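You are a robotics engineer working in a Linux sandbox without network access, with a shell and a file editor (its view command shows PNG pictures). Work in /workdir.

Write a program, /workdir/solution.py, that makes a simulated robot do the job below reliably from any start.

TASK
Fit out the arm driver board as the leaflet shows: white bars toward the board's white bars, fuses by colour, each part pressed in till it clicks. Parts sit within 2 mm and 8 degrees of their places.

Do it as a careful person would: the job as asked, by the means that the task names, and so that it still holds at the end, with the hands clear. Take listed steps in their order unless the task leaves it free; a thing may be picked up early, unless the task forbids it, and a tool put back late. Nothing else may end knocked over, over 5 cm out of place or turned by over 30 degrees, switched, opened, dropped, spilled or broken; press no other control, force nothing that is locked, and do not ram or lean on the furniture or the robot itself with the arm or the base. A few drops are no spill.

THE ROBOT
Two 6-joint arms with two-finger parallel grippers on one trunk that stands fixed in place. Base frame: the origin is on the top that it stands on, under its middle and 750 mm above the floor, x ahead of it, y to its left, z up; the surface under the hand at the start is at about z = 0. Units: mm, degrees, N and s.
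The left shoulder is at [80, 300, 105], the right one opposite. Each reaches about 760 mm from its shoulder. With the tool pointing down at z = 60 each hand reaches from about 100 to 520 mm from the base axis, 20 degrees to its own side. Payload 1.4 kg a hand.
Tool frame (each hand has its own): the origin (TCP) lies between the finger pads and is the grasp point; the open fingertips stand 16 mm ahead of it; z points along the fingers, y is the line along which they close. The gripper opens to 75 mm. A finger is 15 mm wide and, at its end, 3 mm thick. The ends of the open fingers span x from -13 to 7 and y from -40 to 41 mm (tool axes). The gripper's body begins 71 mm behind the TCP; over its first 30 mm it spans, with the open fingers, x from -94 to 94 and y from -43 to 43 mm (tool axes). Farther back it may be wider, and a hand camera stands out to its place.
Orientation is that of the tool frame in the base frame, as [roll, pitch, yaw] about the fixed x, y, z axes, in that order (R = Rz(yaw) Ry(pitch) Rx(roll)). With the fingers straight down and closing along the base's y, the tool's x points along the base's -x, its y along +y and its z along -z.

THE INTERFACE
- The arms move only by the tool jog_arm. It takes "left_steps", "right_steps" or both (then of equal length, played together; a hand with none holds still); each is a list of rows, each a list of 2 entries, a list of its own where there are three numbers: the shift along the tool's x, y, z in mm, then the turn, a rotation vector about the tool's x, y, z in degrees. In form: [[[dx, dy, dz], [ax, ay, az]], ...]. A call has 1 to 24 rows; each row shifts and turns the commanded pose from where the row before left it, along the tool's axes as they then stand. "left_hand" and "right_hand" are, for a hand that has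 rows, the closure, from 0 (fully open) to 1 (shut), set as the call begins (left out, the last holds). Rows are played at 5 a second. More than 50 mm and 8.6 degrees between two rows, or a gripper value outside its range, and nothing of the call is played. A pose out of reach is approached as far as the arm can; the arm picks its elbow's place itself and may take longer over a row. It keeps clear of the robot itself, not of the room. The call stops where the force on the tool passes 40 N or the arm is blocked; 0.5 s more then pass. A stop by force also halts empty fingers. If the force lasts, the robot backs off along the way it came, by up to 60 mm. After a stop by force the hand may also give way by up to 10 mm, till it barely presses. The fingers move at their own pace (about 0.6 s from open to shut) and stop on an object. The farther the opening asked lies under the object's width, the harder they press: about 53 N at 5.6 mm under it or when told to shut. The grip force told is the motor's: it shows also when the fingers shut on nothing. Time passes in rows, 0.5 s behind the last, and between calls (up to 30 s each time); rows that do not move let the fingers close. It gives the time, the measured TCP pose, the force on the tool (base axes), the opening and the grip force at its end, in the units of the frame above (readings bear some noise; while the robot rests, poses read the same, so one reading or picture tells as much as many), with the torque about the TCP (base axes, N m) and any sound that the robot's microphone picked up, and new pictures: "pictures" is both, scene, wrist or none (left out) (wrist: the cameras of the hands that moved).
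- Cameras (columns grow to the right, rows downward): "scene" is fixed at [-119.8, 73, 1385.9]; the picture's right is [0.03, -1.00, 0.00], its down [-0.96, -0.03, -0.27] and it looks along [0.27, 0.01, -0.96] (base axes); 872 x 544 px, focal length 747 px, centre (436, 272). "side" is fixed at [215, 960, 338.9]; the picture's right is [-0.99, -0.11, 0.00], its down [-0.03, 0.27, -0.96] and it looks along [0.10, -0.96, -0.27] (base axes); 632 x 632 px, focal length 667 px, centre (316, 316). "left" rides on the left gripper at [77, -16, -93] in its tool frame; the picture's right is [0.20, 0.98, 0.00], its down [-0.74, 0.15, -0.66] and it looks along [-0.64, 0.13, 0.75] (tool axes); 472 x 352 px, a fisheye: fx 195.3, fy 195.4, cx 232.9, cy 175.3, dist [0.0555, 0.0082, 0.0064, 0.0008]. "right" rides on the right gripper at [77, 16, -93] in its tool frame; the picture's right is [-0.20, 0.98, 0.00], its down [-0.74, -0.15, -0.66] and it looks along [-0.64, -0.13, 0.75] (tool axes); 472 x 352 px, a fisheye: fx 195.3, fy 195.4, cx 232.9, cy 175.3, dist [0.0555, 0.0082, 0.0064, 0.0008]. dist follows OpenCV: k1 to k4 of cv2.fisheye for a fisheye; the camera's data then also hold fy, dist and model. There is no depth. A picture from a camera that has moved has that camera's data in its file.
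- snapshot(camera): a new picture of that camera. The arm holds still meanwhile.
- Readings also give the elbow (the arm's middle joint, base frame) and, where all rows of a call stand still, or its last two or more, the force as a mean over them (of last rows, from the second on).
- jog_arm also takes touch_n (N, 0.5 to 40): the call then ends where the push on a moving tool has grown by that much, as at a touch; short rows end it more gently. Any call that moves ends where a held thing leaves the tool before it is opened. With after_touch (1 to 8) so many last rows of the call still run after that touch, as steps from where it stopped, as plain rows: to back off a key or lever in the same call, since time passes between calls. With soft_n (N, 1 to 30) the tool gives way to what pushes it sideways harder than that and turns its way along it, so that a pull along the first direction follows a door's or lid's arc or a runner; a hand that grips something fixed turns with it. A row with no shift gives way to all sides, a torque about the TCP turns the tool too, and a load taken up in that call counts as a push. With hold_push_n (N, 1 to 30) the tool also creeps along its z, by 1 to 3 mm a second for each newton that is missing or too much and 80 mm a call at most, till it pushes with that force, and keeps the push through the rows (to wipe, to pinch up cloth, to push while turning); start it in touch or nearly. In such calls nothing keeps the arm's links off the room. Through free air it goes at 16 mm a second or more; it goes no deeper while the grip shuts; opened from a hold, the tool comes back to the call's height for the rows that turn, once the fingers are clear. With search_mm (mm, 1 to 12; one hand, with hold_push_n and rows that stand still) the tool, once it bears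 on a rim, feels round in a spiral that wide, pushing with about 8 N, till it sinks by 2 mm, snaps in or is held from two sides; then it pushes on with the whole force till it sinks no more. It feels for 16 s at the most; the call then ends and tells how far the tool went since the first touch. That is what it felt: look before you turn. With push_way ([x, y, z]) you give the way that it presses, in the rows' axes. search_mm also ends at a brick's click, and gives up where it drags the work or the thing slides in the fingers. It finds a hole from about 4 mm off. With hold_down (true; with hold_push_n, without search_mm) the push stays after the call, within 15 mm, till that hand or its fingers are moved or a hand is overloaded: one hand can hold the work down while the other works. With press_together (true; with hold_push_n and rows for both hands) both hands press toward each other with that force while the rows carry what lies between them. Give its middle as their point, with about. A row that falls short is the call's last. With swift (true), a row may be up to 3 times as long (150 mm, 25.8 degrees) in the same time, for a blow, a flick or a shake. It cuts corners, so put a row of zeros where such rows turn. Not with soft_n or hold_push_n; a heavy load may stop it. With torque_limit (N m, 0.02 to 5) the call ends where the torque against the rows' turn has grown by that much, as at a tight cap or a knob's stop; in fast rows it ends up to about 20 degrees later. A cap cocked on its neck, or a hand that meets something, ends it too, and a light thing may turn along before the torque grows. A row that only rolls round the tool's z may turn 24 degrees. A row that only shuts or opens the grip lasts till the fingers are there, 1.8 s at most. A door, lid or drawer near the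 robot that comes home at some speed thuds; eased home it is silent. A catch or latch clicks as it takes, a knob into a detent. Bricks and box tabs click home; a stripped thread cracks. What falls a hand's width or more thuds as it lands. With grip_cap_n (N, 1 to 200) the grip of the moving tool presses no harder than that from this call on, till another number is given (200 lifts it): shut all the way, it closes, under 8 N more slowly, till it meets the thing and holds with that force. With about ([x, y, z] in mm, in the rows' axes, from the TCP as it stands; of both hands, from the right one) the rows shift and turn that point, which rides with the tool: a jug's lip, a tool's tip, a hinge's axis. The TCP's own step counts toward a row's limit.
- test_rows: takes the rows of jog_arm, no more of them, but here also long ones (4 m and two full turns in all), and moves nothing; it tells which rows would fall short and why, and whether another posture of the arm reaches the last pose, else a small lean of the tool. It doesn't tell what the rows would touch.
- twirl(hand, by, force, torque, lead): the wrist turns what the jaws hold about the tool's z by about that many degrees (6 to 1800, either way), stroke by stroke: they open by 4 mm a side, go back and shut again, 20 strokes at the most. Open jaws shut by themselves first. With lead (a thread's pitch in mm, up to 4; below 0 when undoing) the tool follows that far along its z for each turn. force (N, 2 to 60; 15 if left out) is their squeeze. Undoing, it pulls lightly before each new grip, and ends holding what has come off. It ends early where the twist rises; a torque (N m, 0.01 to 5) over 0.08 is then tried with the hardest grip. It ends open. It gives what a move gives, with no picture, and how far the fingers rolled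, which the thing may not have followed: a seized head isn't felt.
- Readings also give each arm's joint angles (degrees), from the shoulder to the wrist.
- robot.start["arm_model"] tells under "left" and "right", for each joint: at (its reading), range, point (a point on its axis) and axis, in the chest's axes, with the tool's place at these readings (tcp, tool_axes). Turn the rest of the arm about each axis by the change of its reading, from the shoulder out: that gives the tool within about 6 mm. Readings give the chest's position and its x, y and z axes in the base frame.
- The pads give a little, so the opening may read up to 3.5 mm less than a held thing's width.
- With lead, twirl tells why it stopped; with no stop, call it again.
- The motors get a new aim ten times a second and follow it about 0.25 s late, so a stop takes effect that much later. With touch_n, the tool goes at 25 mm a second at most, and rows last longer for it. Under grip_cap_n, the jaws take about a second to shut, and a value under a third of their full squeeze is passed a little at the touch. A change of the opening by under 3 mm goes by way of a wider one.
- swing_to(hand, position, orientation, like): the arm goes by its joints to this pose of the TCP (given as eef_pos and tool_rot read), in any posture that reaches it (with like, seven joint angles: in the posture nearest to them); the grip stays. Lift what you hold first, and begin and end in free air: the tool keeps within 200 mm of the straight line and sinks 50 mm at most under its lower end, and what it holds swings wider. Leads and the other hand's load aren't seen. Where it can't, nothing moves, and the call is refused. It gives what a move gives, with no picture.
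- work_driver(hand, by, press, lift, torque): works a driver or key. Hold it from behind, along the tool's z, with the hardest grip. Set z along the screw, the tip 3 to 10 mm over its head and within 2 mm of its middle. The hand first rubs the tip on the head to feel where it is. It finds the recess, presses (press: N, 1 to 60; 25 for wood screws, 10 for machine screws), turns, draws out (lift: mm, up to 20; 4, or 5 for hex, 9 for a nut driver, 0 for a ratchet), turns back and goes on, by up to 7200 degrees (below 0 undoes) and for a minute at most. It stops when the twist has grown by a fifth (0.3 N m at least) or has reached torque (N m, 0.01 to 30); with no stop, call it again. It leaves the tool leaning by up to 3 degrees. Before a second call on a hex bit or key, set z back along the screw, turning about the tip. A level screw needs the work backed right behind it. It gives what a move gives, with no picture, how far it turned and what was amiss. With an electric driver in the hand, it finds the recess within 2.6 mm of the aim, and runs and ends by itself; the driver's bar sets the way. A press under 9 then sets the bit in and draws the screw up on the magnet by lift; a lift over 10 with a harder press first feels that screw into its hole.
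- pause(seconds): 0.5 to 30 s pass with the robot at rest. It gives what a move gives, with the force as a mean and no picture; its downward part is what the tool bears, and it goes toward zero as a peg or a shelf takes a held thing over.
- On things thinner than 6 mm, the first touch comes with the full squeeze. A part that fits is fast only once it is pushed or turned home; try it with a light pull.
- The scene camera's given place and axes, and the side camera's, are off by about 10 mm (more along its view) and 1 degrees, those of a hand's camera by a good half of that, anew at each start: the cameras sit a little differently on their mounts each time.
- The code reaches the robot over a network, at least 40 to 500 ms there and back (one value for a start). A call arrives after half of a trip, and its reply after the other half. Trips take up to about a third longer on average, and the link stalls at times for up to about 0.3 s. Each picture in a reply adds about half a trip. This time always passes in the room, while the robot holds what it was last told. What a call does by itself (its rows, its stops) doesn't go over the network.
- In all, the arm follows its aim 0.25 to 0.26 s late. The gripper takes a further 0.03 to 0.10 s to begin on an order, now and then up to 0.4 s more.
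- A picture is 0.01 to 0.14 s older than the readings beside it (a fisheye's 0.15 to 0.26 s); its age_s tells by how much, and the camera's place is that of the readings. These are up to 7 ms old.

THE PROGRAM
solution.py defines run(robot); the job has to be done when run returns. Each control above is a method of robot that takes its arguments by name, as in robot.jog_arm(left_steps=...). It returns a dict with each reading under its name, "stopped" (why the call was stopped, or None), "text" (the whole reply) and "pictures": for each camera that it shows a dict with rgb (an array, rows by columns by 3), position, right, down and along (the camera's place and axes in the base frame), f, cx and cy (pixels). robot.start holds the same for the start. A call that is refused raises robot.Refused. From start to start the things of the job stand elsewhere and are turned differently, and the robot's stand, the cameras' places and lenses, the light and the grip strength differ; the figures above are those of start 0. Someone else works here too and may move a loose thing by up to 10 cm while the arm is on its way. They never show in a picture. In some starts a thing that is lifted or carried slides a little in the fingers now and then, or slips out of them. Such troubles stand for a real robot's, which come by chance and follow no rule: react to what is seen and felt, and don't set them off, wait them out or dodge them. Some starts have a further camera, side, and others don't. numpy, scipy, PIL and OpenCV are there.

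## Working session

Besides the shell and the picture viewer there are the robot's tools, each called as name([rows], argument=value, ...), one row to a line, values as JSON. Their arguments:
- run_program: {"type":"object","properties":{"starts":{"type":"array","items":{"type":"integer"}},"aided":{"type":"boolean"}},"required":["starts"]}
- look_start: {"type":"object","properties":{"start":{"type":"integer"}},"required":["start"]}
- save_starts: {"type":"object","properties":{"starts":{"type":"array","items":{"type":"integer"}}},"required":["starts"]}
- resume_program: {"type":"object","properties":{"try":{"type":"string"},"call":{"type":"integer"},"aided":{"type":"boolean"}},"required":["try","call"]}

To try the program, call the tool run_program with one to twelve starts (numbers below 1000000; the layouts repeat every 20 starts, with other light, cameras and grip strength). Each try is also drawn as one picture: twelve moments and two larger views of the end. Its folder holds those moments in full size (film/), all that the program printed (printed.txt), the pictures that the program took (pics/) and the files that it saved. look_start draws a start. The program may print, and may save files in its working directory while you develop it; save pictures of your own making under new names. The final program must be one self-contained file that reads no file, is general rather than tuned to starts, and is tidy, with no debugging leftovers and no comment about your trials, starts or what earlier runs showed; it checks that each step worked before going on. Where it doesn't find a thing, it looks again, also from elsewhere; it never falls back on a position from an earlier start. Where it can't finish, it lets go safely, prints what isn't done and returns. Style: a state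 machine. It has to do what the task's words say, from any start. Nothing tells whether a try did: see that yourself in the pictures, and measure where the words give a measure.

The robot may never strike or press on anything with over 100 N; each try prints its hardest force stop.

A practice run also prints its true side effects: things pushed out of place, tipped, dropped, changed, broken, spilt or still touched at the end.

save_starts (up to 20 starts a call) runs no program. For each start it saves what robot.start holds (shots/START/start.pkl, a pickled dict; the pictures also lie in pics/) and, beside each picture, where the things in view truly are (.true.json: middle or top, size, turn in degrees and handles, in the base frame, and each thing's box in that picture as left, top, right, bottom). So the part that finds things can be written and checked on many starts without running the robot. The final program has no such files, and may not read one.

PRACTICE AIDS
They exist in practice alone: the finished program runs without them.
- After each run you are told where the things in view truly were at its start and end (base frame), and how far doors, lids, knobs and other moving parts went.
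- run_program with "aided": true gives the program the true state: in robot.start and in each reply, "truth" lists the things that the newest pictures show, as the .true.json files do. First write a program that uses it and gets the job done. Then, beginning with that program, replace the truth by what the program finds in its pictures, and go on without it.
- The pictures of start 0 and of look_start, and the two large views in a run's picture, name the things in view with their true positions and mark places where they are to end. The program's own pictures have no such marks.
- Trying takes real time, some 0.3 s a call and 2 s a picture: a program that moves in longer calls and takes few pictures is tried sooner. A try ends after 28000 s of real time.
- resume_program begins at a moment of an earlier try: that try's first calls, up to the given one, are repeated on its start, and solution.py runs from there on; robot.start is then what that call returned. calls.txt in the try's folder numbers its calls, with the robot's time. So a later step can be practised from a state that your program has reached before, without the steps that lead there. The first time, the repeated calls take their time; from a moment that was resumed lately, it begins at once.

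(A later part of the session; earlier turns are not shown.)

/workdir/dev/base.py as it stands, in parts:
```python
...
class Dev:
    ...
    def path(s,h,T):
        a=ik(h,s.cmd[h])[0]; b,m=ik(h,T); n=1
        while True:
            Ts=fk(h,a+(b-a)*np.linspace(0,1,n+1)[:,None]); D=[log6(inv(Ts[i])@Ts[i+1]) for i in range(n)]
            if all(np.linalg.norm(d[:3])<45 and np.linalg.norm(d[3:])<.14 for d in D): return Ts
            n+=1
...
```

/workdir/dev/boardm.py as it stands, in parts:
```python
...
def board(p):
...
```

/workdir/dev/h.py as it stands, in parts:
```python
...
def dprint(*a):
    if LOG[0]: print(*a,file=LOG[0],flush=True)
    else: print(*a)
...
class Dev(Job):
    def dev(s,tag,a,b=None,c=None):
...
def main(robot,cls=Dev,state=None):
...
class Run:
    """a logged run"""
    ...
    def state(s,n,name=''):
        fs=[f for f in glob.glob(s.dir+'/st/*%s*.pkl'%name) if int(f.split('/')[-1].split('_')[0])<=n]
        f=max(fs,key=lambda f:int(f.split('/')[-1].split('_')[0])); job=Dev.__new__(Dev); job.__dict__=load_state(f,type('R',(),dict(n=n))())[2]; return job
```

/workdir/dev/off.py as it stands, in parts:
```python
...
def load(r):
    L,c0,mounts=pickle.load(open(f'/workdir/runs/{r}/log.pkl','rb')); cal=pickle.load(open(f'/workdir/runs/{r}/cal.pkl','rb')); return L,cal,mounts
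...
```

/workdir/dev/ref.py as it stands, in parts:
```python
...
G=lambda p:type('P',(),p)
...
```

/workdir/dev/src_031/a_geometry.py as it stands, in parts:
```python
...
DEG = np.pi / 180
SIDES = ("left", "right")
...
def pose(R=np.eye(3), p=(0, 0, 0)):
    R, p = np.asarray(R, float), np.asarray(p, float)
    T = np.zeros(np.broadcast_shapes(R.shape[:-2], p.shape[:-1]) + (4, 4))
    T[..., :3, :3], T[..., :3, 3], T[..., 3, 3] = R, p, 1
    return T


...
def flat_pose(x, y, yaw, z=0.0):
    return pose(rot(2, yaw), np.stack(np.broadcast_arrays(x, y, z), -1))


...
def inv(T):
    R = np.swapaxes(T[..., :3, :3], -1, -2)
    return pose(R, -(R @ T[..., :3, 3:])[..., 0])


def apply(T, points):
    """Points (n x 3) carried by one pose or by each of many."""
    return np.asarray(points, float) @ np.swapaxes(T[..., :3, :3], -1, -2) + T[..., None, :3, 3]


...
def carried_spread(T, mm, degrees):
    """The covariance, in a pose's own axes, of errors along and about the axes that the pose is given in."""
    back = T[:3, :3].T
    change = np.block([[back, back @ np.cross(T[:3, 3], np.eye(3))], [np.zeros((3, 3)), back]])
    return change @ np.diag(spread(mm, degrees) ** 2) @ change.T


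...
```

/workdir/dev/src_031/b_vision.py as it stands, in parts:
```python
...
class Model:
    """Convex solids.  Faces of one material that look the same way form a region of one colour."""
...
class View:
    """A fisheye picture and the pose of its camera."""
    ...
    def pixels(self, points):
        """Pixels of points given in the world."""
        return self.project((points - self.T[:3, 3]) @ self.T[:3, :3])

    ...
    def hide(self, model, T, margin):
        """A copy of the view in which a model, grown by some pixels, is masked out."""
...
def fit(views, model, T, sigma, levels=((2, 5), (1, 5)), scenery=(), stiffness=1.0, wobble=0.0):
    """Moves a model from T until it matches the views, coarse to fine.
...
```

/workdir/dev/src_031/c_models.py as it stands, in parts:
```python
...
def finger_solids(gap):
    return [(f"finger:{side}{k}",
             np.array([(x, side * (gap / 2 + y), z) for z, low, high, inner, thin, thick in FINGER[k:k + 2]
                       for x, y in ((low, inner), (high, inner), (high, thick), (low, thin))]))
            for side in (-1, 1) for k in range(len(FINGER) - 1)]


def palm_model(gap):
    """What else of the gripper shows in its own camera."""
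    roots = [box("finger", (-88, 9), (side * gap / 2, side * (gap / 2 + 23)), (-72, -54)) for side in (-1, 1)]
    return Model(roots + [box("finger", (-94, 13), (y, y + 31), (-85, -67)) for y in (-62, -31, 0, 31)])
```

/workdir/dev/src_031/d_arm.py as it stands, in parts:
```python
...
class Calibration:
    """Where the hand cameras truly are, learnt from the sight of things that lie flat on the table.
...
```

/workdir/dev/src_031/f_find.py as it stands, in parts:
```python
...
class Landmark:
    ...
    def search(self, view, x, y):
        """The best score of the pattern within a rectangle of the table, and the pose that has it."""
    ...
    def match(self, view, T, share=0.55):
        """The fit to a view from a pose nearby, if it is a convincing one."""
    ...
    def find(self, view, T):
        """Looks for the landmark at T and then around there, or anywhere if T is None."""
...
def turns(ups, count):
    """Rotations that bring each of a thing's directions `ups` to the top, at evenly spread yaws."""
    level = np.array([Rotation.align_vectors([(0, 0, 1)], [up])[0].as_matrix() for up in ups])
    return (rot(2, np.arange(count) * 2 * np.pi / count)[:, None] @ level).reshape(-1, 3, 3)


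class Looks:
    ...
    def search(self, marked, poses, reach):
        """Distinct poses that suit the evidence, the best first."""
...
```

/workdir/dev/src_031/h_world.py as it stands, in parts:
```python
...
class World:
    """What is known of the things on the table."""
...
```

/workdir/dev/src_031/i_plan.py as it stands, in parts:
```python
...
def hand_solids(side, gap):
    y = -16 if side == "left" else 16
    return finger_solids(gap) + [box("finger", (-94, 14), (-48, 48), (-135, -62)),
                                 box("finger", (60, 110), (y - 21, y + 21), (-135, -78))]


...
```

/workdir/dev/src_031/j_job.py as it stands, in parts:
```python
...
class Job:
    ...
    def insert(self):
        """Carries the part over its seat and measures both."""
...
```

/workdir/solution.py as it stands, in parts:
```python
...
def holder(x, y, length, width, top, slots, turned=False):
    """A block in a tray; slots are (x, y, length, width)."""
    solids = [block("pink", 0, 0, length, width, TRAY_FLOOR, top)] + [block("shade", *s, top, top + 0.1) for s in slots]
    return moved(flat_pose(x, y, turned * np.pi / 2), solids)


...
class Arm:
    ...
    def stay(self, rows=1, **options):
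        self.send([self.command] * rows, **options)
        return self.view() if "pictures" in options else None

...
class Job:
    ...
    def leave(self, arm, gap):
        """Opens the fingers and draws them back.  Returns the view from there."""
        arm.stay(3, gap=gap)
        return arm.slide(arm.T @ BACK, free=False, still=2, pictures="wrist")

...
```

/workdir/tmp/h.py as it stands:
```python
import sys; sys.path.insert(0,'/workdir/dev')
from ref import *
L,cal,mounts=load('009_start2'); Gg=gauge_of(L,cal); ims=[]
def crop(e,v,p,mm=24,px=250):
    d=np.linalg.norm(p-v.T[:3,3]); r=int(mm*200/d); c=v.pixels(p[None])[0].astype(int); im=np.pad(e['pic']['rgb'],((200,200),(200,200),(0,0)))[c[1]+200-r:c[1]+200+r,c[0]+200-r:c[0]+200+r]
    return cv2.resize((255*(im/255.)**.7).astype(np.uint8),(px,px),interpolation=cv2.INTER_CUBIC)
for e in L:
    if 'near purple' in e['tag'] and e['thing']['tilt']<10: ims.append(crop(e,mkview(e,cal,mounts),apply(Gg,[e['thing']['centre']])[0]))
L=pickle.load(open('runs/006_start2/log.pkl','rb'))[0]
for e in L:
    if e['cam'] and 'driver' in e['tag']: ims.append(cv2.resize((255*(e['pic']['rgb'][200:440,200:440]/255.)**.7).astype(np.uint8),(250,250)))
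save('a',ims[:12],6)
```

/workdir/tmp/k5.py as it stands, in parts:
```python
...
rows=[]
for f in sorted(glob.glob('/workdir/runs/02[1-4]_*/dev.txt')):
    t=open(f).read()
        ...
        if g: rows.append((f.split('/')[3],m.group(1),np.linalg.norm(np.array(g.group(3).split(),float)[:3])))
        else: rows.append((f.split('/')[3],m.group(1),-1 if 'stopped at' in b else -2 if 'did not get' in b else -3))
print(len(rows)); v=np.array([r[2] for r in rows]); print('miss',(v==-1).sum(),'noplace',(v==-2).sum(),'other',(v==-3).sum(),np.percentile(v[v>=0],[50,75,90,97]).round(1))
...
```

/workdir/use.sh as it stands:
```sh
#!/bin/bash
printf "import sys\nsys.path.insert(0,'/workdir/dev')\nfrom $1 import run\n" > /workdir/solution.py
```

```bash
cd /workdir; export OMP_NUM_THREADS=1 OPENBLAS_NUM_THREADS=1; ./build.sh; sed -n 147,155p src/c_models.py; cat > tmp/o1.py <<'E'
import sys; sys.path.insert(0,'/workdir/dev')
from h import *
import re
cases=[]
for d in sorted(glob.glob('/workdir/runs/02[234]_*/log.pkl')):
    name=d.split('/')[3]
    try: R=Run(name)
    except Exception as e: print(name,'skip',e); continue
    t=open(R.dir+'/dev.txt').read()
    F=R.F
    for i,f in enumerate(F):
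        if f[1]=='offered' and F[i-1][1]=='held' and i+1<len(F) and F[i+1][1]=='offered':
            g=R.VN.get(F[i-1][0]); n1,n2=f[0],F[i+1][0]
            if g is None or n1 not in R.files or n2 not in R.files: continue
            blk=t[t.find('   %d offered'%n2):]; blk=blk[:blk.find('\n[')]
            out='miss' if 'stopped at' in blk else 'nopl' if 'did not get' in blk else 'ok' if ' held ' in blk else '?'
            after=None
            if out=='ok':
                h=F[i+2]; m=re.search(r'held d.*ex (\d+).*slid d\[([^\]]*)\] ex (\d+)',blk)
                after=(R.VN[h[0]]['tool'],h[3],h[4]) if h[0] in R.VN else None
            cases.append(dict(run=name,kind=f[2],n=(n1,n2),giver=g['tool'],gap=g['gap'],start=f[4],T1=f[3],T2=F[i+1][3],out=out,after=after,
                views=[(dict(R.VN[n]['pic'],rgb=cv2.imread(R.files[n])[...,::-1].copy()),R.VN[n]['T'],R.VN[n]['gap'],R.VN[n]['tool']) for n in (n1,n2)],
                truth=[R.VN[n]['truth'] for n in (n1,n2)]))
pickle.dump(cases,open('/workdir/tmp/offers.pkl','wb')); print(len(cases),Counter(c['out'] for c in cases),Counter(c['kind'] for c in cases)); print(cases[0]['truth'][0][:3])
E
python3 tmp/o1.py
```

```text
LEAFLET_SLOPE = pose(rot(0, 60 * DEG))
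LEAFLET_SLICES = [box("paper", (-218, 218), (y - 8, 200), (0, min(1.73 * y + 14, 270)))[1] for y in range(0, 156, 6)]

# Sections of a finger: z, the two ends in x, the inner face, the outer face at the low and at the high x.
TIP = 15.0
FINGER = ((13.8, -6.0, 5.85, 0, 2, 2.75), (-7.2, -24.4, 5.4, 0.3, 5, 6.5), (-24, -40.5, 5.9, 1.8, 8, 11.7),
          (-39, -57.8, 5.6, 2.5, 13, 18.6), (-55, -88, 7.7, 2.7, 17, 22.1))


135 Counter({'ok': 112, 'miss': 12, 'nopl': 11}) Counter({'red fuse': 43, 'blue fuse': 31, 'yellow fuse': 28, 'relay': 19, 'driver': 9, 'plug': 5})
[{'name': 'arm driver board', 'centre': [369.0, -111.0, 13.0], 'size': [200.0, 150.0, 26.0], 'yaw': -12.0, 'tilt': 0, 'foot_top_z': [0.0, 26.0]}, {'name': 'purple driver module', 'centre': [356.0, -66.0, 32.0], 'size': [26.0, 33.0, 28.0], 'yaw': -11.0, 'tilt': 2, 'foot_top_z': [17.0, 46.0]}, {'name': 'purple driver module', 'centre': [443.0, -84.0, 32.0], 'size': [26.0, 33.0, 28.0], 'yaw': -12.0, 'tilt': 3, 'foot_top_z': [17.0, 46.0]}]
```

```bash
cd /workdir; export OMP_NUM_THREADS=1 OPENBLAS_NUM_THREADS=1; cat > tmp/o2.py <<'E'
import sys; sys.path.insert(0,'/workdir/dev')
from h import *
C=pickle.load(open('/workdir/tmp/offers.pkl','rb'))
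def mk(v):
    pic,T,gap,tool=v; w=View(pic,T); w.fingers=(Model(finger_solids(gap)),tool); return w.hide(palm_model(gap),tool,3)
def hand(c,view,G,across=4,along=4,deg=1.2):
    kind=KINDS[c['kind']]; held=inv(c['giver'])@c['start']
    model=Model([s for s in finger_solids(c['gap']) if not s[0].endswith('3')])
    sight=pose(turns([G[:3,3]-view.T[:3,3]],1)[0])
    sigma=carried_spread(sight@pose(G[:3,:3]),(across,across,along),deg)
    v=view.hide(palm_model(c['gap']),G,6).hide(kind.model,G@held,4)
    return fit([v],model,G,sigma,((3,4),(2,4),(1,6)),[view.fingers],stiffness=2),sight
if __name__=='__main__':
    ims=[]
    for k,c in enumerate(C[:int(sys.argv[2])][int(sys.argv[1]):]):
        s=''
        for i,v in enumerate(c['views']):
            view=mk(v); t=time.time(); f,sight=hand(c,view,c['giver'])
            s+=' | %s ag %.2f'%((sight[:3,:3]@(f.T[:3,3]-c['giver'][:3,3])).round(1),f.agreement)
            if k%3==0:
                im=cv2.resize((255*view.image[...,::-1]**.7).astype(np.uint8),None,fx=2,fy=2,interpolation=cv2.INTER_CUBIC)
                for _,corners in finger_solids(c['gap'])[:]:
                    cv2.polylines(im,[cv2.convexHull((2*view.pixels(apply(f.T,corners))+.5).astype(np.int32))],True,(0,255,255),1)
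                ims.append(im[60:400,200:740])
        a=c['after']; 
        print(c['run'],c['kind'][:4],c['n'][0],c['out'],s,'| part',(sight[:3,:3]@(c['T2'][:3,3]-c['start'][:3,3])).round(1),'%.1fs'%(time.time()-t))
    ims=ims[:12]
    while len(ims)%3: ims.append(0*ims[0])
    cv2.imwrite('/workdir/tmp/s.png',np.vstack([np.hstack(ims[i:i+3]) for i in range(0,len(ims),3)]))
E
python3 tmp/o2.py 60 84
```

```text
023_start29 yell 370 ok  | [ -1.3  -1.2 -15.2] ag 0.70 | [-0.3  0.2 -9.9] ag 0.69 | part [-1.1  0.6 -0.7] 0.1s
023_start29 plug 406 ok  | [ 0.3 -1.8 -9.1] ag 0.75 | [ 0.1  0.6 -7.5] ag 0.80 | part [ 1.6  0.  -0.8] 0.1s
023_start29 plug 462 ok  | [-2.7 -0.4 -2.3] ag 0.82 | [-2.1  1.5 -5. ] ag 0.80 | part [-3.1  2.5  0.4] 0.1s
023_start29 rela 506 ok  | [-1.1  1.1 -3.1] ag 0.83 | [ -1.3   3.5 -11. ] ag 0.34 | part [-1.2  2.4  2. ] 0.2s
023_start32 driv 183 ok  | [ 4.   0.7 -7.7] ag 0.85 | [ -0.4   1.2 -10.3] ag 0.82 | part [2.6 1.3 1. ] 0.2s
023_start32 red  236 nopl  | [-1.6 -2.6 -6.8] ag 0.70 | [-0.4 -1.  -5.3] ag 0.68 | part [ 0.3 -4.8 -1.6] 0.1s
023_start32 red  252 miss  | [ 1.1 -2.5 -2.2] ag 0.47 | [ 1.2 -2.2 -2.3] ag 0.54 | part [ 0.2 -6.6 -0.9] 0.2s
023_start32 red  270 miss  | [-0.6 -3.2 -9.3] ag 0.53 | [ -0.6  -3.3 -13.2] ag 0.56 | part [ 1.5 -4.1 -1. ] 0.2s
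023_start32 red  284 miss  | [-2.9 -2.2  2.9] ag 0.66 | [-1.7  1.5  1. ] ag 0.85 | part [ 2.3  2.3 -0.5] 0.1s
023_start32 red  299 miss  | [ 1.1 -1.9  2.1] ag 0.77 | [ 1.6 -2.2  0.5] ag 0.84 | part [ 0.4 -6.  -1.4] 0.2s
023_start32 red  312 miss  | [-2.4 -2.6 -9. ] ag 0.76 | [-0.6 -3.5 -8.4] ag 0.72 | part [ 1.6 -4.9 -1.7] 0.2s
023_start32 red  327 miss  | [ -0.4  -3.3 -12.2] ag 0.55 | [ -0.7  -3.1 -10.3] ag 0.53 | part [ 0.6 -2.9 -0.7] 0.1s
023_start32 red  337 miss  | [ 3.9 -4.8  3.9] ag 0.57 | [ 2.3 -3.5 -5.4] ag 0.63 | part [ 3.6 -4.4 -0.3] 0.2s
023_start32 blue 410 miss  | [-0.6 -2.9 -5.7] ag 0.73 | [-0.8 -2.2 -4.3] ag 0.70 | part [-1.3 -5.5 -0.5] 0.1s
023_start32 blue 426 ok  | [-2.5 -0.8  5.8] ag 0.79 | [-0.6  0.8 -4.6] ag 0.80 | part [ 2.3  1.4 -0.5] 0.1s
023_start32 yell 486 nopl  | [-1.1  0.2 -4.5] ag 0.89 | [ 0.6 -1.  -5.6] ag 0.77 | part [ 0.3  3.7 -0.4] 0.1s
023_start32 yell 500 ok  | [ 1.7  0.2 -3.5] ag 0.73 | [  0.8  -1.1 -11.4] ag 0.79 | part [-1.1 -2.1 -0.9] 0.1s
023_start32 red  544 ok  | [-3.6  5.2  2.1] ag 0.07 | [  0.7   0.3 -20.5] ag 0.18 | part [ 3.1 -0.8 -0.3] 0.1s
023_start32 rela 653 ok  | [ 1.4 -5.3 -8.5] ag 0.71 | [  0.2  -2.6 -13.3] ag 0.60 | part [ 1.2 -1.9  0. ] 0.1s
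023_start33 red  247 ok  | [-6.2  6.6  6.8] ag 0.87 | [-2.9  2.4 -5.7] ag 0.82 | part [-3.6  2.1  0.4] 0.1s
023_start33 blue 296 ok  | [ 0.6 -2.7 -3.3] ag 0.86 | [ 1.2 -1.1 -0.2] ag 0.82 | part [ 2.6 -2.5 -0.3] 0.1s
023_start33 yell 348 ok  | [-6.   0.5 -6. ] ag 0.49 | [-3.1  0.1  2. ] ag 0.73 | part [-4.3  1.6  0.3] 0.1s
023_start33 rela 441 ok  | [-2.6  1.5  5.8] ag 0.75 | [-2.1  0.5 -6.6] ag 0.82 | part [-2.4  2.2 -1.3] 0.1s
023_start35 red  242 nopl  | [ -0.   -1.5 -12.9] ag 0.55 | [ -2.3  -0.2 -10.8] ag 0.57 | part [-1.1 -1.1 -0.3] 0.1s
```

View /workdir/tmp/s.png

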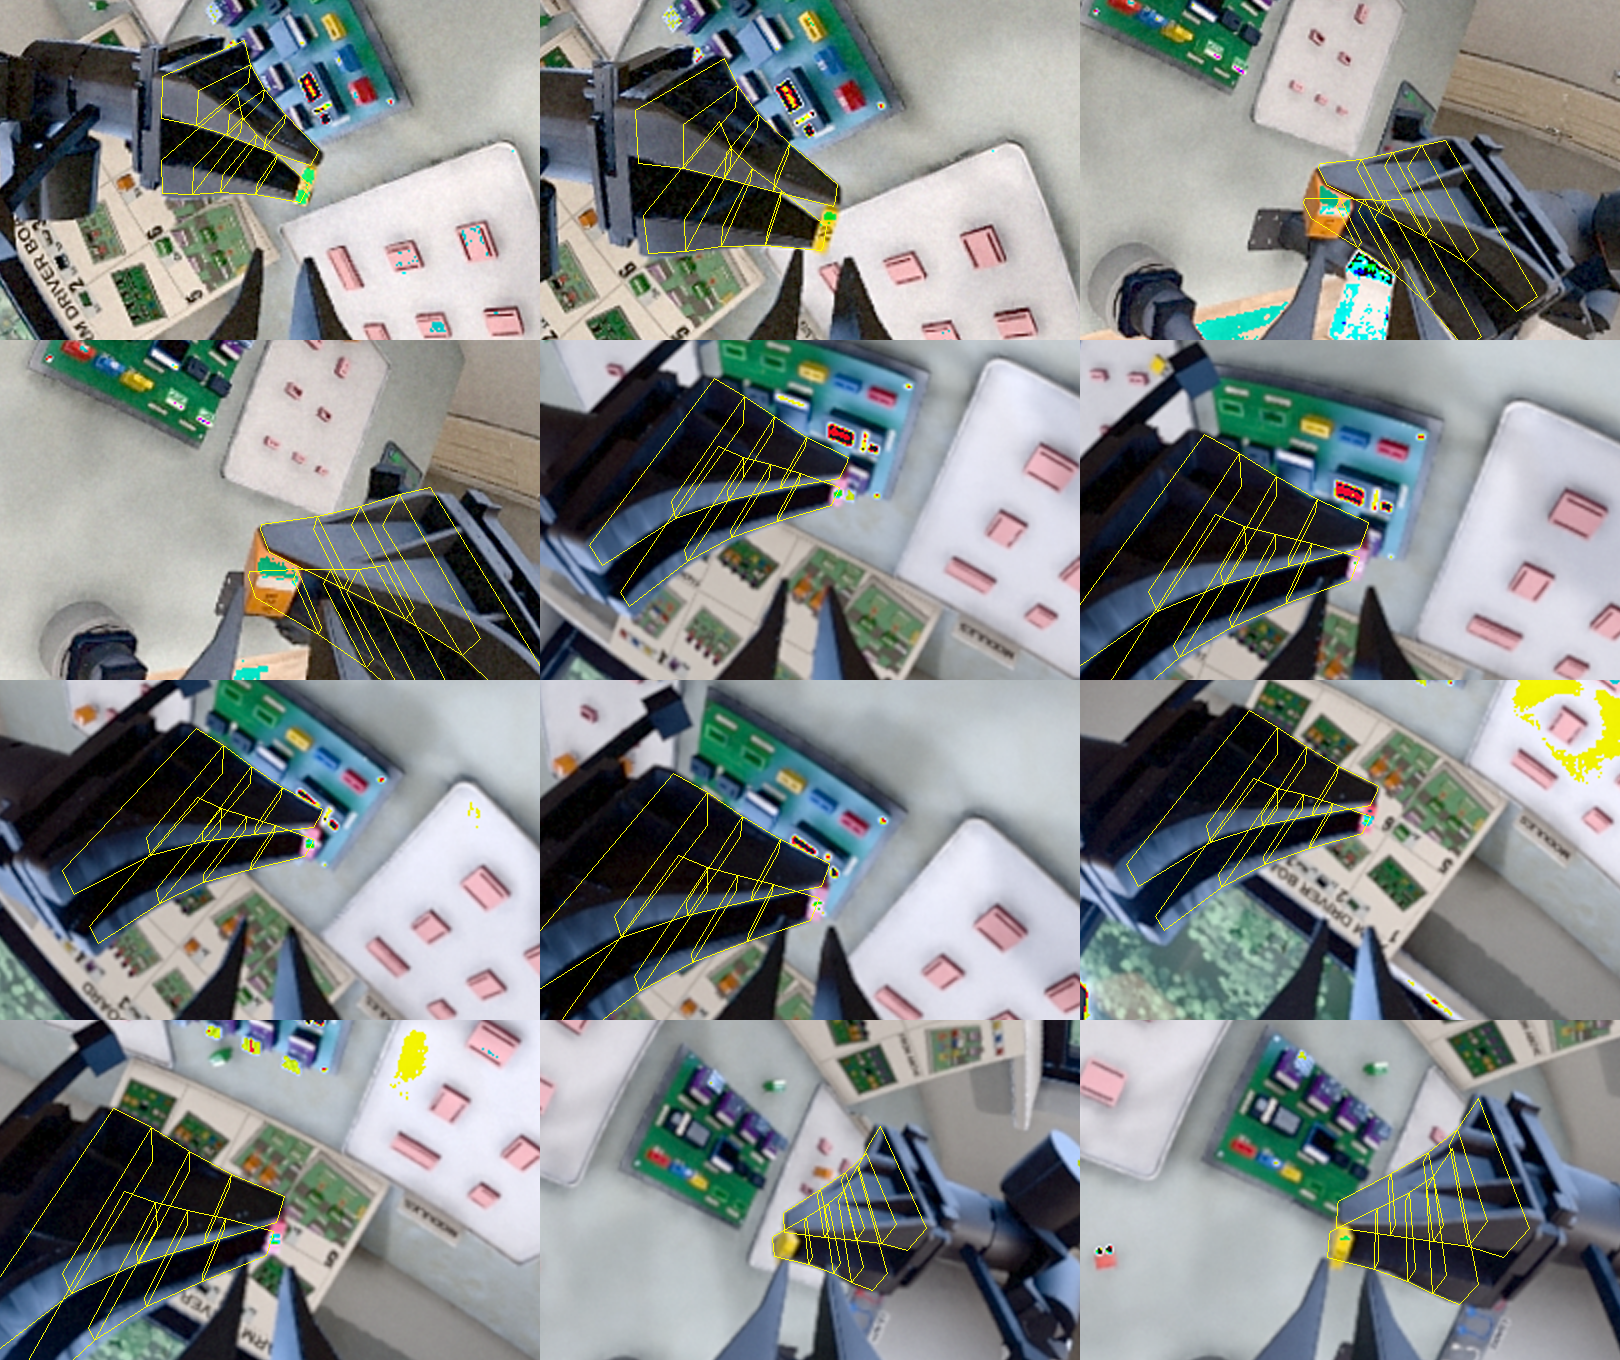

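```bash
cd /workdir; export OMP_NUM_THREADS=1 OPENBLAS_NUM_THREADS=1; grep -n "def match" -A16 src/*.py | cut -d- -f3- | head -30; grep -n "def middle" -A4 src/g_parts.py; cat > tmp/o3.py <<'E'
import sys; sys.path.insert(0,'/workdir/dev'); sys.path.insert(0,'/workdir/tmp')
from o2 import *
W=World(Calibration({s:np.eye(4) for s in SIDES}))
key={'red fuse':'red fuse','blue fuse':'blue fuse','yellow fuse':'yellow fuse','relay':'relay','driver':'driver module','plug':'terminal plug'}
for c in C:
    kind=KINDS[c['kind']]; E=[]
    for v,tr,T in zip(c['views'],c['truth'],(c['T1'],c['T2'])):
        view=mk(v); b=[x for x in tr if x['name']=='arm driver board']; p=[x for x in tr if key[c['kind']] in x['name'] and x['centre'][2]>70]
        if not b or not p: continue
        B=flat_pose(*b[0]['centre'][:2],b[0]['yaw']*DEG)
        bare=view.hide(*view.fingers,4).hide(Model(finger_solids(c['gap'])),c['giver'],8).hide(Model(hand_solids('left',c['gap'])[:-2]),c['giver'],4)
        try: f=W.board.match(bare,B,0.3)
        except Exception as e: f=None
        if not f: continue
        true=apply(f.T@inv(B),[p[0]['centre']])[0]
        mid=lambda T:(lambda x:(x.min(0)+x.max(0))/2)(apply(T,kind.corners))
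        sight=turns([true-view.T[:3,3]],1)[0]
        E.append(np.r_[sight@(true-mid(c['T2'])),v[3][:3,:3].T@(true-mid(c['T2'])),sight@(true-mid(c['start'])),np.linalg.norm(true-p[0]['centre'])])
    c['err']=np.mean(E,0) if E else None
    if E: print(c['run'][:3]+c['run'][9:],c['kind'][:4],c['n'][0],c['out'],'along',np.array(E)[:,2].round(1),'tool',c['err'][3:6].round(1))
pickle.dump([c['err'] for c in C],open('/workdir/tmp/offer_err.pkl','wb'))
E
python3 tmp/o3.py | tee tmp/o3.txt | awk 'NR%1==0' | cut -c1-70 | paste - - | column -t -s$'\t'
```

```text
src/f_find.py:79:    def match(self, view, T, share=0.55):
        """The fit to a view from a pose nearby, if it is a convincing one."""
        if self.sharp_share(view, T) < share:
            return None
        best = fit([view], self.model, T, spread(4, 1.5), ((2, 5), (1, 4)), stiffness=3)
        if best.agreement < 0.6 or gap_between(T, best.T)[0] > 3:
            wide = fit([view], self.model, T, spread(20, 8), ((6, 8), (3, 8), (2, 4), (1, 4)), stiffness=3)
            best = max(best, wide, key=lambda found: found.agreement)
        distance, angle = gap_between(T, best.T)
        convincing = best.agreement > 0.38 and best.agreement + best.share > 0.45
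        convincing |= best.agreement > 0.3 and distance < 4 and angle < 2 * DEG and share < 0.5
        return best if convincing and self.sharp_share(view, best.T) >= share else None

    def find(self, view, T):
        """Looks for the landmark at T and then around there, or anywhere if T is None."""
        if T is None:
            area = self.TABLE
59:    def middle(self, T):
60-        return apply(T, [self.centre])[..., 0, :]
61-
62-    def differ(self, A, B):
63-        """Whether the part is turned quite differently in two poses."""bash: column: command not found
```

```bash
cd /workdir; export OMP_NUM_THREADS=1 OPENBLAS_NUM_THREADS=1; python3 tmp/o3.py > tmp/o3.txt; wc -l tmp/o3.txt; cut -c1-70 tmp/o3.txt | tr -s ' ' | paste - -
```

```text
56 tmp/o3.txt
02214 yell 352 ok along [-0.3 -0.7] tool [ 0.5 -2.5 -0.6]	02215 red 242 ok along [-3.2 -1.7] tool [ 1.3 -4.3 -1.8]
02215 blue 277 ok along [-3.7] tool [ 4.1 -1.3 -1.9]	02215 rela 409 ok along [2.5] tool [4.1 6. 4.3]
02221 red 324 ok along [-1.8 -2.2] tool [-2.1 -3.8 -3.2]	02221 blue 379 ok along [-0.5 -1. ] tool [-1.9 -3.2 -1.6]
02221 yell 417 ok along [-1.1 -1.3] tool [-2.4 -1.2 -2.4]	0223 red 272 nopl along [-6.5] tool [ 8. 7.2 -4.3]
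0223 blue 368 ok along [-3.4 -3. ] tool [ 3.6 -4.9 -2.3]	0225 driv 267 ok along [-3.1 0.3] tool [ 2.3 1.1 -0.5]
0225 red 379 ok along [-4.4] tool [ 5.1 -8.4 -1.2]	0225 yell 478 ok along [-2.4 0.3] tool [ 2.7 -8.7 0.7]
0227 blue 306 ok along [-0.9 -0.3] tool [-1. -0.8 -1.3]	0227 rela 621 ok along [-5.4 -5.9] tool [-2.5 -0.7 -7.7]
0229 driv 244 ok along [-6.1 -6.7] tool [ 4.1 -8. -5.9]	02320 red 181 nopl along [3.1 1.8] tool [3.5 8.9 3. ]
02320 blue 268 ok along [-2. -6.4] tool [ 7.6 0.7 -0.9]	02322 blue 314 ok along [6.6 2.6] tool [-4.8 -3.5 2.5]
02324 red 283 ok along [4.7 0.9] tool [-3.4 1.7 1.5]	02324 blue 337 ok along [-1.5 0.4] tool [ 2. -2.7 -0.2]
02324 rela 508 ok along [5.1 3.6] tool [-1.7 -2.1 3.7]	02326 yell 317 ok along [-3.8] tool [10.1 -3.7 1. ]
02327 yell 335 ok along [ 5.8 -1.5] tool [-1. -2.7 1.5]	02329 yell 370 ok along [-4. -5.3] tool [ 4. -4. -2.6]
02329 rela 506 ok along [2.2] tool [1.6 1.7 3.3]	02332 driv 183 ok along [-5.1] tool [ 1.3 -1.5 -5.3]
02332 red 236 nopl along [-1.7 -1.8] tool [ 4.2 -2.6 0.1]	02332 red 252 miss along [-3.7 -0.6] tool [ 2.3 -2.8 -1. ]
02332 red 270 miss along [2.9 3.6] tool [ 3.4 -1.3 5.1]	02332 red 284 miss along [6. 5.5] tool [-3.7 1.8 4.4]
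02332 red 312 miss along [4.8] tool [5.5 1.8 7.8]	02332 red 327 miss along [-2.1] tool [ 2.1 -2.5 -1. ]
02332 blue 426 ok along [10.1] tool [-5.8 0.8 8.2]	02332 yell 486 nopl along [0.5] tool [6.9 0.3 4.1]
02335 red 281 miss along [0.8] tool [3.5 0.4 2.7]	02335 blue 345 ok along [-0. -0.3] tool [ 2.5 -6.5 1.3]
02335 yell 421 ok along [2. 1.1] tool [-5.6 -6.6 -1.2]	02335 rela 513 ok along [5.4] tool [-1.2 1.4 5.4]
02335 rela 546 ok along [-2. 0.6] tool [ 3.2 -0.3 0.6]	02337 driv 196 ok along [-0.8 1.2] tool [ 1.5 -1.7 0.8]
02443 red 313 ok along [-4.6] tool [ 3.7 1.8 -3.3]	02445 driv 191 ok along [1.7] tool [2.2 0.2 2.9]
02445 red 311 ok along [-4.5] tool [ 5.6 -7.5 -1.6]	02450 red 332 ok along [0.8] tool [-4. 1.7 -1.4]
02450 blue 486 ok along [-3.9 0.9] tool [-0.4 1. -1.8]	02451 blue 348 ok along [-2.4] tool [ 0.7 -2.5 -1.9]
02454 red 229 ok along [2.3] tool [-5.5 -1.4 -0.3]	02456 red 252 ok along [-1.1 -1.4] tool [ 1.1 1.7 -1.2]
02456 blue 305 ok along [ 1.1 -1.1] tool [ 3.9 -3.8 1.9]	02456 yell 343 ok along [ 0.5 -0.1] tool [ 1. -2.1 0.8]
02458 red 213 ok along [0.3] tool [4.6 1.4 2.6]	02458 blue 284 ok along [-1.9 -2.5] tool [ 0.4 1.3 -2.5]
02458 yell 324 ok along [-0.6 -3.6] tool [ 3.3 -5.9 -0.5]	02458 yell 425 ok along [-4.3 -2.9] tool [ 7. -2.5 -0.9]
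02459 red 225 ok along [1. 0.5] tool [-0.5 -2.1 0.5]	02459 blue 293 ok along [-0.1 -1.4] tool [ 1.6 -2.3 -0.2]
```

```bash
cd /workdir; cat dev/tjam.py; ls runs/023_start32/st | sed -n 30,60p | tr '\n' ' '; sed -n 278,282p runs/023_start32/calls.txt; grep -n "def stations\|def hand_overs\|def plan\|def pairs" src/i_plan.py; sed -n '/def plan/,/def anywhere/p' src/i_plan.py | head -110; sed -n 84,95p src/g_parts.py
```

```text
from h import *
class T(Dev):
    SAVE=()
    EASED_GRIPS=(),(),()
    def resumed(s):
        s.jams=s.stuck=0; s.holder.reply=s.rob.start
        for l in (s.world.board,*s.world.trays): l.proof=0
    def step(s,state):
        if state.__name__=='locate': return None
        return super().step(state)
def run(robot): main(robot,T)
208_choose_627.2.pkl 212_decide_642.3.pkl 218_decide_685.5.pkl 226_choose_716.2.pkl 228_decide_723.8.pkl 234_route_739.3.pkl 249_route_772.5.pkl 267_route_820.9.pkl 280_route_861.0.pkl 295_route_910.1.pkl 309_route_957.5.pkl 324_route_1005.9.pkl 334_route_1043.3.pkl 348_route_1073.4.pkl 359_decide_1115.8.pkl 377_choose_1175.2.pkl 381_decide_1196.2.pkl 399_decide_1239.8.pkl 408_route_1261.6.pkl 422_route_1294.8.pkl 439_route_1332.7.pkl 445_align_1355.1.pkl 447_route_1359.2.pkl 452_align_1374.7.pkl 454_route_1379.1.pkl 458_align_1390.0.pkl 460_route_1394.5.pkl 465_align_1409.8.pkl 474_choose_1428.8.pkl 477_decide_1443.0.pkl 483_route_1457.5.pkl 278 856.9 s jog_arm
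279 859.0 s jog_arm
280 861.0 s jog_arm
281 878.2 s jog_arm
282 880.7 s jog_arm
259:    def plan(self, kind, T, picks, seats):
    def plan(self, kind, T, picks, seats):
        """The cheapest plan for a part at T that begins with one of the picks, or None."""
        seatings = self.seatings(seats, kind.grasps + [pick.grasp for pick in picks if pick.grasp.slack])
        direct = self.to_seat(picks, seatings)
        limit = direct.cost if direct else np.inf
        least = self.SET_DOWN + 1 + self.HANDOVER * (T[2, 2] < 0.7)
        if picks and seatings and limit > least + picks[0].cost + min(hold.cost for *_, hold in seatings):
            return self.by_set_down(kind, T, picks, seatings, limit) or direct
        return direct
        best = max(fits, key=lambda found: found.merit)
        dprint("      twins", np.round([found.merit for found in fits])) #DEV
        return inv(T) @ best.T if (best.merit - fits[0].merit) * len(views) > 270 and best.support > 0.35 else None


def fuse_kind(colour, x):
    faces, ups = [Faces(1, 4.5, (0, 0, 14.5), (4, 2), leans=(0, 45))], ((0, 1, 0), (0, -1, 0))
    for up in ups:
        faces += [Faces(0, 18.4, (0, 0, z), (1.5,), cost, (0, 45), 1.5, up) for z, cost in ((9, 0.2), (7.5, 0.2), (13, 0.4))]
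        faces.append(Faces(2, 18.8, (0, 0, 9.4), (1.5,), 1.0, (0, 45), 1.5, up))
    return Kind(4, colour + " fuse", fuse_solids(colour), (colour,), faces, [(x, -47.6, 19.3)], 24.9, ups)
```

```bash
cd /workdir; cat > dev/tho.py <<'E'
"""probe: hand-overs with pictures from the giver; never lets go"""
from h import *
class T(Dev):
    SAVE=()
    def resumed(s):
        s.jams=s.stuck=s.rounds=0; s.holder.reply=s.rob.start
        for a in s.arms: a.reply=s.rob.start; a.adrift=False; a.ear=s.ear
        for l in (s.world.board,*s.world.trays): l.proof=0
        for x in s.world.seats: x.clicked=x.taken
        s.setbacks=Counter(); s.tries=0
    def see_offered(s,view,T,across,along):
        if across<2: s.holder.stay(1,pictures='wrist'); dprint('   giver view',s.rob.n)
        return super().see_offered(view,T,across,along)
    def grip(s,hold,T):
        arm=hold.arm
        s.dev("at", arm.T, T @ hold.grasp.T)
        s.holder.stay(1,pictures='wrist'); arm.stay(1,pictures='wrist'); dprint('   both views',s.rob.n)
        arm.stay(5,gap=0); dprint('   gap',arm.gap); s.holder.stay(1,pictures='wrist')
        s.leave(arm,hold.gap); s.rounds+=1; s.tries=0
        return None
    def step(s,state):
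        if s.rounds>=4 or state.__name__ not in('route','hand_over','recover'): return None
        return super().step(state)
def run(robot): main(robot,T)
E
./use.sh tho; cat solution.py
```

```text
import sys
sys.path.insert(0,'/workdir/dev')
from tho import run
```

resume_program(try="023_start32", call=280, aided=true)

```text
start 32: the program ran to its end; ended at 861 s after 0 calls; force stops 0; side effects: hub fuse0 is still touched; picture: runs/032_start32/film.png
truly, at the start (base frame, mm): arm driver board middle [320.0, 0.0, 13.0], turned -90.0 degrees; purple driver module middle [283.0, 370.0, 18.0], turned 169.0 degrees; purple driver module middle [249.0, 109.0, 14.0], turned -81.0 degrees; purple driver module middle [471.0, 201.0, 18.0], turned -120.0 degrees; purple driver module middle [157.0, 206.0, 14.0], turned -40.0 degrees; black processor module middle [454.0, 28.0, 8.0], turned -145.0 degrees; blue display module middle [402.0, 272.0, 12.0], turned -161.0 degrees; orange relay middle [436.0, -321.0, 21.0], turned -95.0 degrees; green terminal plug middle [434.0, -38.0, 12.0], turned 129.0 degrees; orange relay middle [380.0, -197.0, 21.0], turned 103.0 degrees; green terminal plug middle [297.0, -390.0, 16.0], turned -23.0 degrees; red fuse middle [217.0, -219.0, 6.0], turned -86.0 degrees; blue fuse middle [230.0, -285.0, 6.0], turned 43.0 degrees; yellow fuse middle [229.0, -172.0, 6.0], turned -44.0 degrees; modules tray middle [360.0, 275.0, 21.0], turned -90.0 degrees; fuses and relays tray middle [355.0, -265.0, 21.0], turned -89.0 degrees
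truly, at the end (base frame, mm): arm driver board middle [320.0, 0.0, 13.0], turned -90.0 degrees; purple driver module middle [361.0, -22.0, 32.0], turned -91.0 degrees; purple driver module middle [362.0, -66.0, 32.0], turned -89.0 degrees; purple driver module middle [361.0, 22.0, 32.0], turned -89.0 degrees; purple driver module middle [362.0, 66.0, 32.0], turned -91.0 degrees; black processor module middle [314.0, 56.0, 25.0], turned -89.0 degrees; blue display module middle [314.0, -3.0, 25.0], turned -90.0 degrees; orange relay middle [437.0, -323.0, 21.0], turned -95.0 degrees; green terminal plug middle [434.0, -38.0, 12.0], turned 129.0 degrees; orange relay middle [380.0, -200.0, 21.0], turned 103.0 degrees; green terminal plug middle [299.0, -393.0, 16.0], turned -23.0 degrees; red fuse middle [245.0, 102.0, 194.0], turned -9.0 degrees; blue fuse middle [231.0, -288.0, 6.0], turned 43.0 degrees; yellow fuse middle [255.0, -160.0, 6.0], turned -43.0 degrees; modules tray middle [360.0, 275.0, 21.0], turned -90.0 degrees; driver board leaflet middle [615.0, 0.0, 133.0], turned -90.0 degrees
280 calls, cpu 14 rss 173 seats 6; 0 setbacks:
```

```bash
cd /workdir; cat runs/032_start32/dev.txt; sed -n '/def stations/,/def to_seat/p;/def hand_over/,/def by_set_down/p' src/i_plan.py | head -5; grep -n "    def " src/i_plan.py; sed -n '/def to_seat/,/def by_set_down/p' src/i_plan.py | head -70
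```

```text
resumed /workdir/runs/023_start32/st/280_route_861.0.pkl
[280 861s cpu 2 real 727,125M] route red fuse
   plan 7.3 down[230. -56.] | r w18 g0 c0.0 p[ 0. 15.  9.] z[-0.  -1.   0.1] | r w18 g12 c0.0 p[ 0. 15.  9.] z[-0.  -1.   0.1]
59:    def __init__(self, mover, world):
62:    def holds(self, arm, grasps, T, inserting=False):
87:    def picks(self, grasps, T):
90:    def seatings(self, seats, grasps):
98:    def hand(self, side, gap):
103:    def hands_apart(self, giver, taker):
113:    def station(self, giver, taker):
138:    def lookouts(self, holder, tool, points):
155:        def seen(targets):
166:    def to_seat(self, picks, seatings, limit=np.inf):
194:    def free_places(self, kind, rotations, count=1500):
204:    def anywhere(self, kind, hold):
221:    def drag(self, part):
240:    def by_set_down(self, kind, T, picks, seatings, limit):
259:    def plan(self, kind, T, picks, seats):
    def to_seat(self, picks, seatings, limit=np.inf):
        """The cheapest plan, under a limit, that leads from one of the picks to one of the seatings."""
        plans = []
        for pick, (seat, goal, put) in itertools.product(picks, seatings):
            if pick.arm is put.arm:
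                if pick.grasp is put.grasp:
                    plans.append(Plan(pick.cost + put.cost, pick, put, goal, seat))
            elif -0.6 < pick.grasp.T[:3, 2] @ put.grasp.T[:3, 2] < 0.3 and not put.grasp.slack:
                plans.append(Plan(pick.cost + put.cost + self.HANDOVER, pick, put, goal, seat))
        best, rooms, failures = None, {}, 0
        for plan in sorted(plans, key=lambda plan: plan.cost):
            if plan.cost >= limit or len(rooms) > 400 or failures > 40:
                break
            if plan.pick.arm is not plan.put.arm:
                pair = id(plan.pick), id(plan.put.grasp)
                if pair in rooms:
                    continue
                rooms[pair] = self.hands_apart(plan.pick, plan.put)
                plan.cost += 1.5 * max(3 - rooms[pair], 0)
                if rooms[pair] < 1.4 - 0.6 * plan.pick.grasp.slack or plan.cost >= limit:
                    continue
                plan.station = self.station(plan.pick, plan.put)
                if plan.station is None:
                    failures += 1
                    continue
            best, limit = plan, plan.cost
        return best

    def free_places(self, kind, rotations, count=1500):
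        """Random poses on free ground, with a part turned about the vertical from one of the rotations."""
        terrain = self.mover.terrain
        spots = self.random.uniform((140, -380, 0), (470, 380, 0), (count, 3))
        spots[:, 2] = terrain.floor[terrain.cells(spots)]
        spots = spots[(terrain.distance(spots) - kind.radius > 10) & (spots[:, 2] < 10)]
        yaws = self.random.uniform(-np.pi, np.pi, len(spots))
        places = kind.looks.lying(rot(2, yaws) @ self.random.choice(rotations, len(spots)), spots)
        return places[np.argsort(abs(spots[:, 1]) + abs(spots[:, 0] - 260) + self.random.uniform(0, 250, len(spots)))]

    def anywhere(self, kind, hold):
        """A plan to put down a part that is held, as nearly as can be the way it usually lies.

        If the fingertips would meet the ground first, it is let go just over the ground.
        """
        tools = tool_pose((0, 0, 0), 0, *self.random.uniform((-46, -35), (46, 35), (400, 2)).T * DEG)
        tilts = tools[:, :3, :3] @ hold.grasp.T[:3, :3].T
        tilts = tilts[np.argsort(-(tilts[:, 2] @ np.transpose(kind.ups)).max(1))]
        choices = (turns(kind.ups, 1), (0, 3, 6)), (tilts[:30], (0, 3)), (tilts[:100], (0, 4)), (tilts, (0, 7, 14))
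        for rotations, rises in choices:
            for rise in rises:
                for place in shift(z=rise) @ self.free_places(kind, rotations)[:100]:
                    for put in self.holds(hold.arm, [hold.grasp], place):
                        if put.cost - hold.grasp.cost < 2:
                            return Plan(put.cost, hold, put, place)
        raise Blocked("no place to put it down")

    def drag(self, part):
        """An arm, a pose of its shut fingertips on a part, and a shift that takes the part toward free ground."""
        count, terrain, draw = 400, self.mover.terrain, self.random.uniform
        heights, (x, y, _) = apply(part.T, part.kind.corners)[:, 2], apply(part.T, [part.kind.core])[0]
        starts = tool_pose((x, y, heights.max()), *draw((-180, -30, -20), (180, 30, 20), (count, 3)).T * DEG) @ shift(z=-TIP)
        ways, options = rot(2, draw(-np.pi, np.pi, count))[..., 0] * 24, []
        foot = x, y, heights.min() + 2
        gains = np.mean([np.minimum(terrain.distance(foot + share * ways), 30) for share in (0.3, 0.6, 1)], 0)
        for arm in self.mover.arms:
            tools = np.array([starts @ BACK, starts, pose(p=ways) @ starts])
            q, margins = arm.joints(tools)
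            for i in np.flatnonzero(margins.min(0) > 0.06):
                own = terrain.arm_room(arm_balls(arm.side, q[:, i], 0))
                if own.min() > 4 and terrain.room(tools[:, i], self.mover.points(arm, 0))[0].min() > -0.6:
                    options.append((gains[i] + 0.1 * min(own[2], 40) - 8 * lean_of(starts[i]), arm, starts[i], ways[i]))
```

```bash
cd /workdir; sed -i 's/        s.setbacks=Counter(); s.tries=0/        s.setbacks=Counter(); s.tries=0; s.planner.SET_DOWN=50/' dev/tho.py; sed -n '/def hands_apart/,/def lookouts/p' src/i_plan.py; sed -n 52,60p src/i_plan.py
```

```text
    def hands_apart(self, giver, taker):
        """The room between two hands at one part, as one comes and the other goes."""
        rooms = []
        for a, b in ((giver, taker), (taker, giver)):
            points = np.vstack([self.mover.points(b.arm, b.grasp.width + 9), finger_points(b.grasp.width)])
            points = apply(inv(a.grasp.T) @ b.grasp.T, np.vstack([points, points - (0, 0, 12)]))
            need = 0.04 * np.linalg.norm(points - (0, 0, TIP), axis=1)
            rooms += [(distance_to(self.hand(a.arm.side, a.grasp.width + play), points) - need).min() for play in (0, 9)]
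        return min(rooms)

    def station(self, giver, taker):
        """A pose in free air at which the taker's shoulder alone brings its fingers straight onto the part, or None."""
        count, mover, draw = 3000 + 6000 * giver.grasp.slack, self.mover, self.random.uniform
        spots = draw((150, -230, 90), (440, 230, 270 if giver.grasp.T[:3, 2] @ taker.grasp.T[:3, 2] > -0.1 else 400), (count, 3))
        out = spots - ARM_FOOT[taker.arm.side]
        bearing = np.arctan2(out[:, 1], out[:, 0])
        pitch = -np.arctan2(out[:, 2] - 105, np.hypot(out[:, 0], out[:, 1]) - 20) + draw(-5, 5, count) * DEG
        tools = tool_pose(spots, bearing, pitch, draw(-5, 5, count) * DEG) @ pose(rot(2, draw(-2, 2, count)))
        stations = tools[taker.arm.lever(tools) > 200] @ inv(taker.grasp.T)
        for hold in (giver, taker):
            stations = stations[inverse(hold.arm.side, stations @ hold.grasp.T)[1] > 0.08]
        if not len(stations):
            return None
        balls, scores = [], np.ones(len(stations))
        for hold in (giver, taker):
            tools = stations @ hold.grasp.T
            away = tools @ shift(z=-70) if hold is giver else hold.arm.tool(hold.arm.over(tools, 80))
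            q, margins = hold.arm.joints(np.array([tools, away]))
            room = np.min([mover.room(hold.arm, each, hold.grasp.width, True) for each in q], 0)
            scores = np.min([scores, *margins, room / 70], 0)
            balls.append(arm_balls(hold.arm.side, q[0], hold.grasp.width + 9))
        for a, b in (balls, balls[::-1]):
            scores = np.min([scores, room_between(a, b, ARM_BALLS) / 70, (room_between(a, b, LINK_BALLS) - 18) / 70], 0)
        return stations[scores.argmax()] if scores.max() > 0.07 - 0.02 * giver.grasp.slack else None

    def lookouts(self, holder, tool, points):


class Planner:
    """Chooses grasps, and the way by which a part gets to its seat."""

    HANDOVER, SET_DOWN = 3.0, 2.5

    def __init__(self, mover, world):
        self.mover, self.world, self.random, self.hands = mover, world, mover.random, {}
```

resume_program(try="023_start32", call=280, aided=true)

```text
start 32: the program ran to its end; ended at 861 s after 0 calls; force stops 0; side effects: hub fuse0 is still touched; picture: runs/033_start32/film.png
truly, at the start (base frame, mm): arm driver board middle [320.0, 0.0, 13.0], turned -90.0 degrees; purple driver module middle [283.0, 370.0, 18.0], turned 169.0 degrees; purple driver module middle [249.0, 109.0, 14.0], turned -81.0 degrees; purple driver module middle [471.0, 201.0, 18.0], turned -120.0 degrees; purple driver module middle [157.0, 206.0, 14.0], turned -40.0 degrees; black processor module middle [454.0, 28.0, 8.0], turned -145.0 degrees; blue display module middle [402.0, 272.0, 12.0], turned -161.0 degrees; orange relay middle [436.0, -321.0, 21.0], turned -95.0 degrees; green terminal plug middle [434.0, -38.0, 12.0], turned 129.0 degrees; orange relay middle [380.0, -197.0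, 21.0], turned 103.0 degrees; green terminal plug middle [297.0, -390.0, 16.0], turned -23.0 degrees; red fuse middle [217.0, -219.0, 6.0], turned -86.0 degrees; blue fuse middle [230.0, -285.0, 6.0], turned 43.0 degrees; yellow fuse middle [229.0, -172.0, 6.0], turned -44.0 degrees; modules tray middle [360.0, 275.0, 21.0], turned -90.0 degrees; fuses and relays tray middle [355.0, -265.0, 21.0], turned -89.0 degrees
truly, at the end (base frame, mm): arm driver board middle [320.0, 0.0, 13.0], turned -90.0 degrees; purple driver module middle [361.0, -22.0, 32.0], turned -91.0 degrees; purple driver module middle [362.0, -66.0, 32.0], turned -89.0 degrees; purple driver module middle [361.0, 22.0, 32.0], turned -89.0 degrees; purple driver module middle [362.0, 66.0, 32.0], turned -91.0 degrees; black processor module middle [314.0, 56.0, 25.0], turned -89.0 degrees; blue display module middle [314.0, -3.0, 25.0], turned -90.0 degrees; orange relay middle [437.0, -323.0, 21.0], turned -95.0 degrees; green terminal plug middle [434.0, -38.0, 12.0], turned 129.0 degrees; orange relay middle [380.0, -200.0, 21.0], turned 103.0 degrees; green terminal plug middle [299.0, -393.0, 16.0], turned -23.0 degrees; red fuse middle [245.0, 102.0, 194.0], turned -9.0 degrees; blue fuse middle [231.0, -288.0, 6.0], turned 43.0 degrees; yellow fuse middle [255.0, -160.0, 6.0], turned -43.0 degrees; modules tray middle [360.0, 275.0, 21.0], turned -90.0 degrees; driver board leaflet middle [615.0, 0.0, 133.0], turned -90.0 degrees
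280 calls, cpu 13 rss 172 seats 6; 0 setbacks:
```

```bash
cd /workdir; grep -v "trim\|twins" runs/033_start32/dev.txt; ls runs/033_start32/pics | grep png | tail -34 | tr '\n' ' '
```

```text
resumed /workdir/runs/023_start32/st/280_route_861.0.pkl
[280 861s cpu 2 real 1,125M] route red fuse
   plan 54.8 down[172. -76.] | r w18 g0 c0.0 p[ 0. 15.  9.] z[-0.  -1.   0.1] | r w18 g12 c0.0 p[ 0. 15.  9.] z[-0.  -1.   0.1]ls: cannot access 'runs/033_start32/pics': No such file or directory
```

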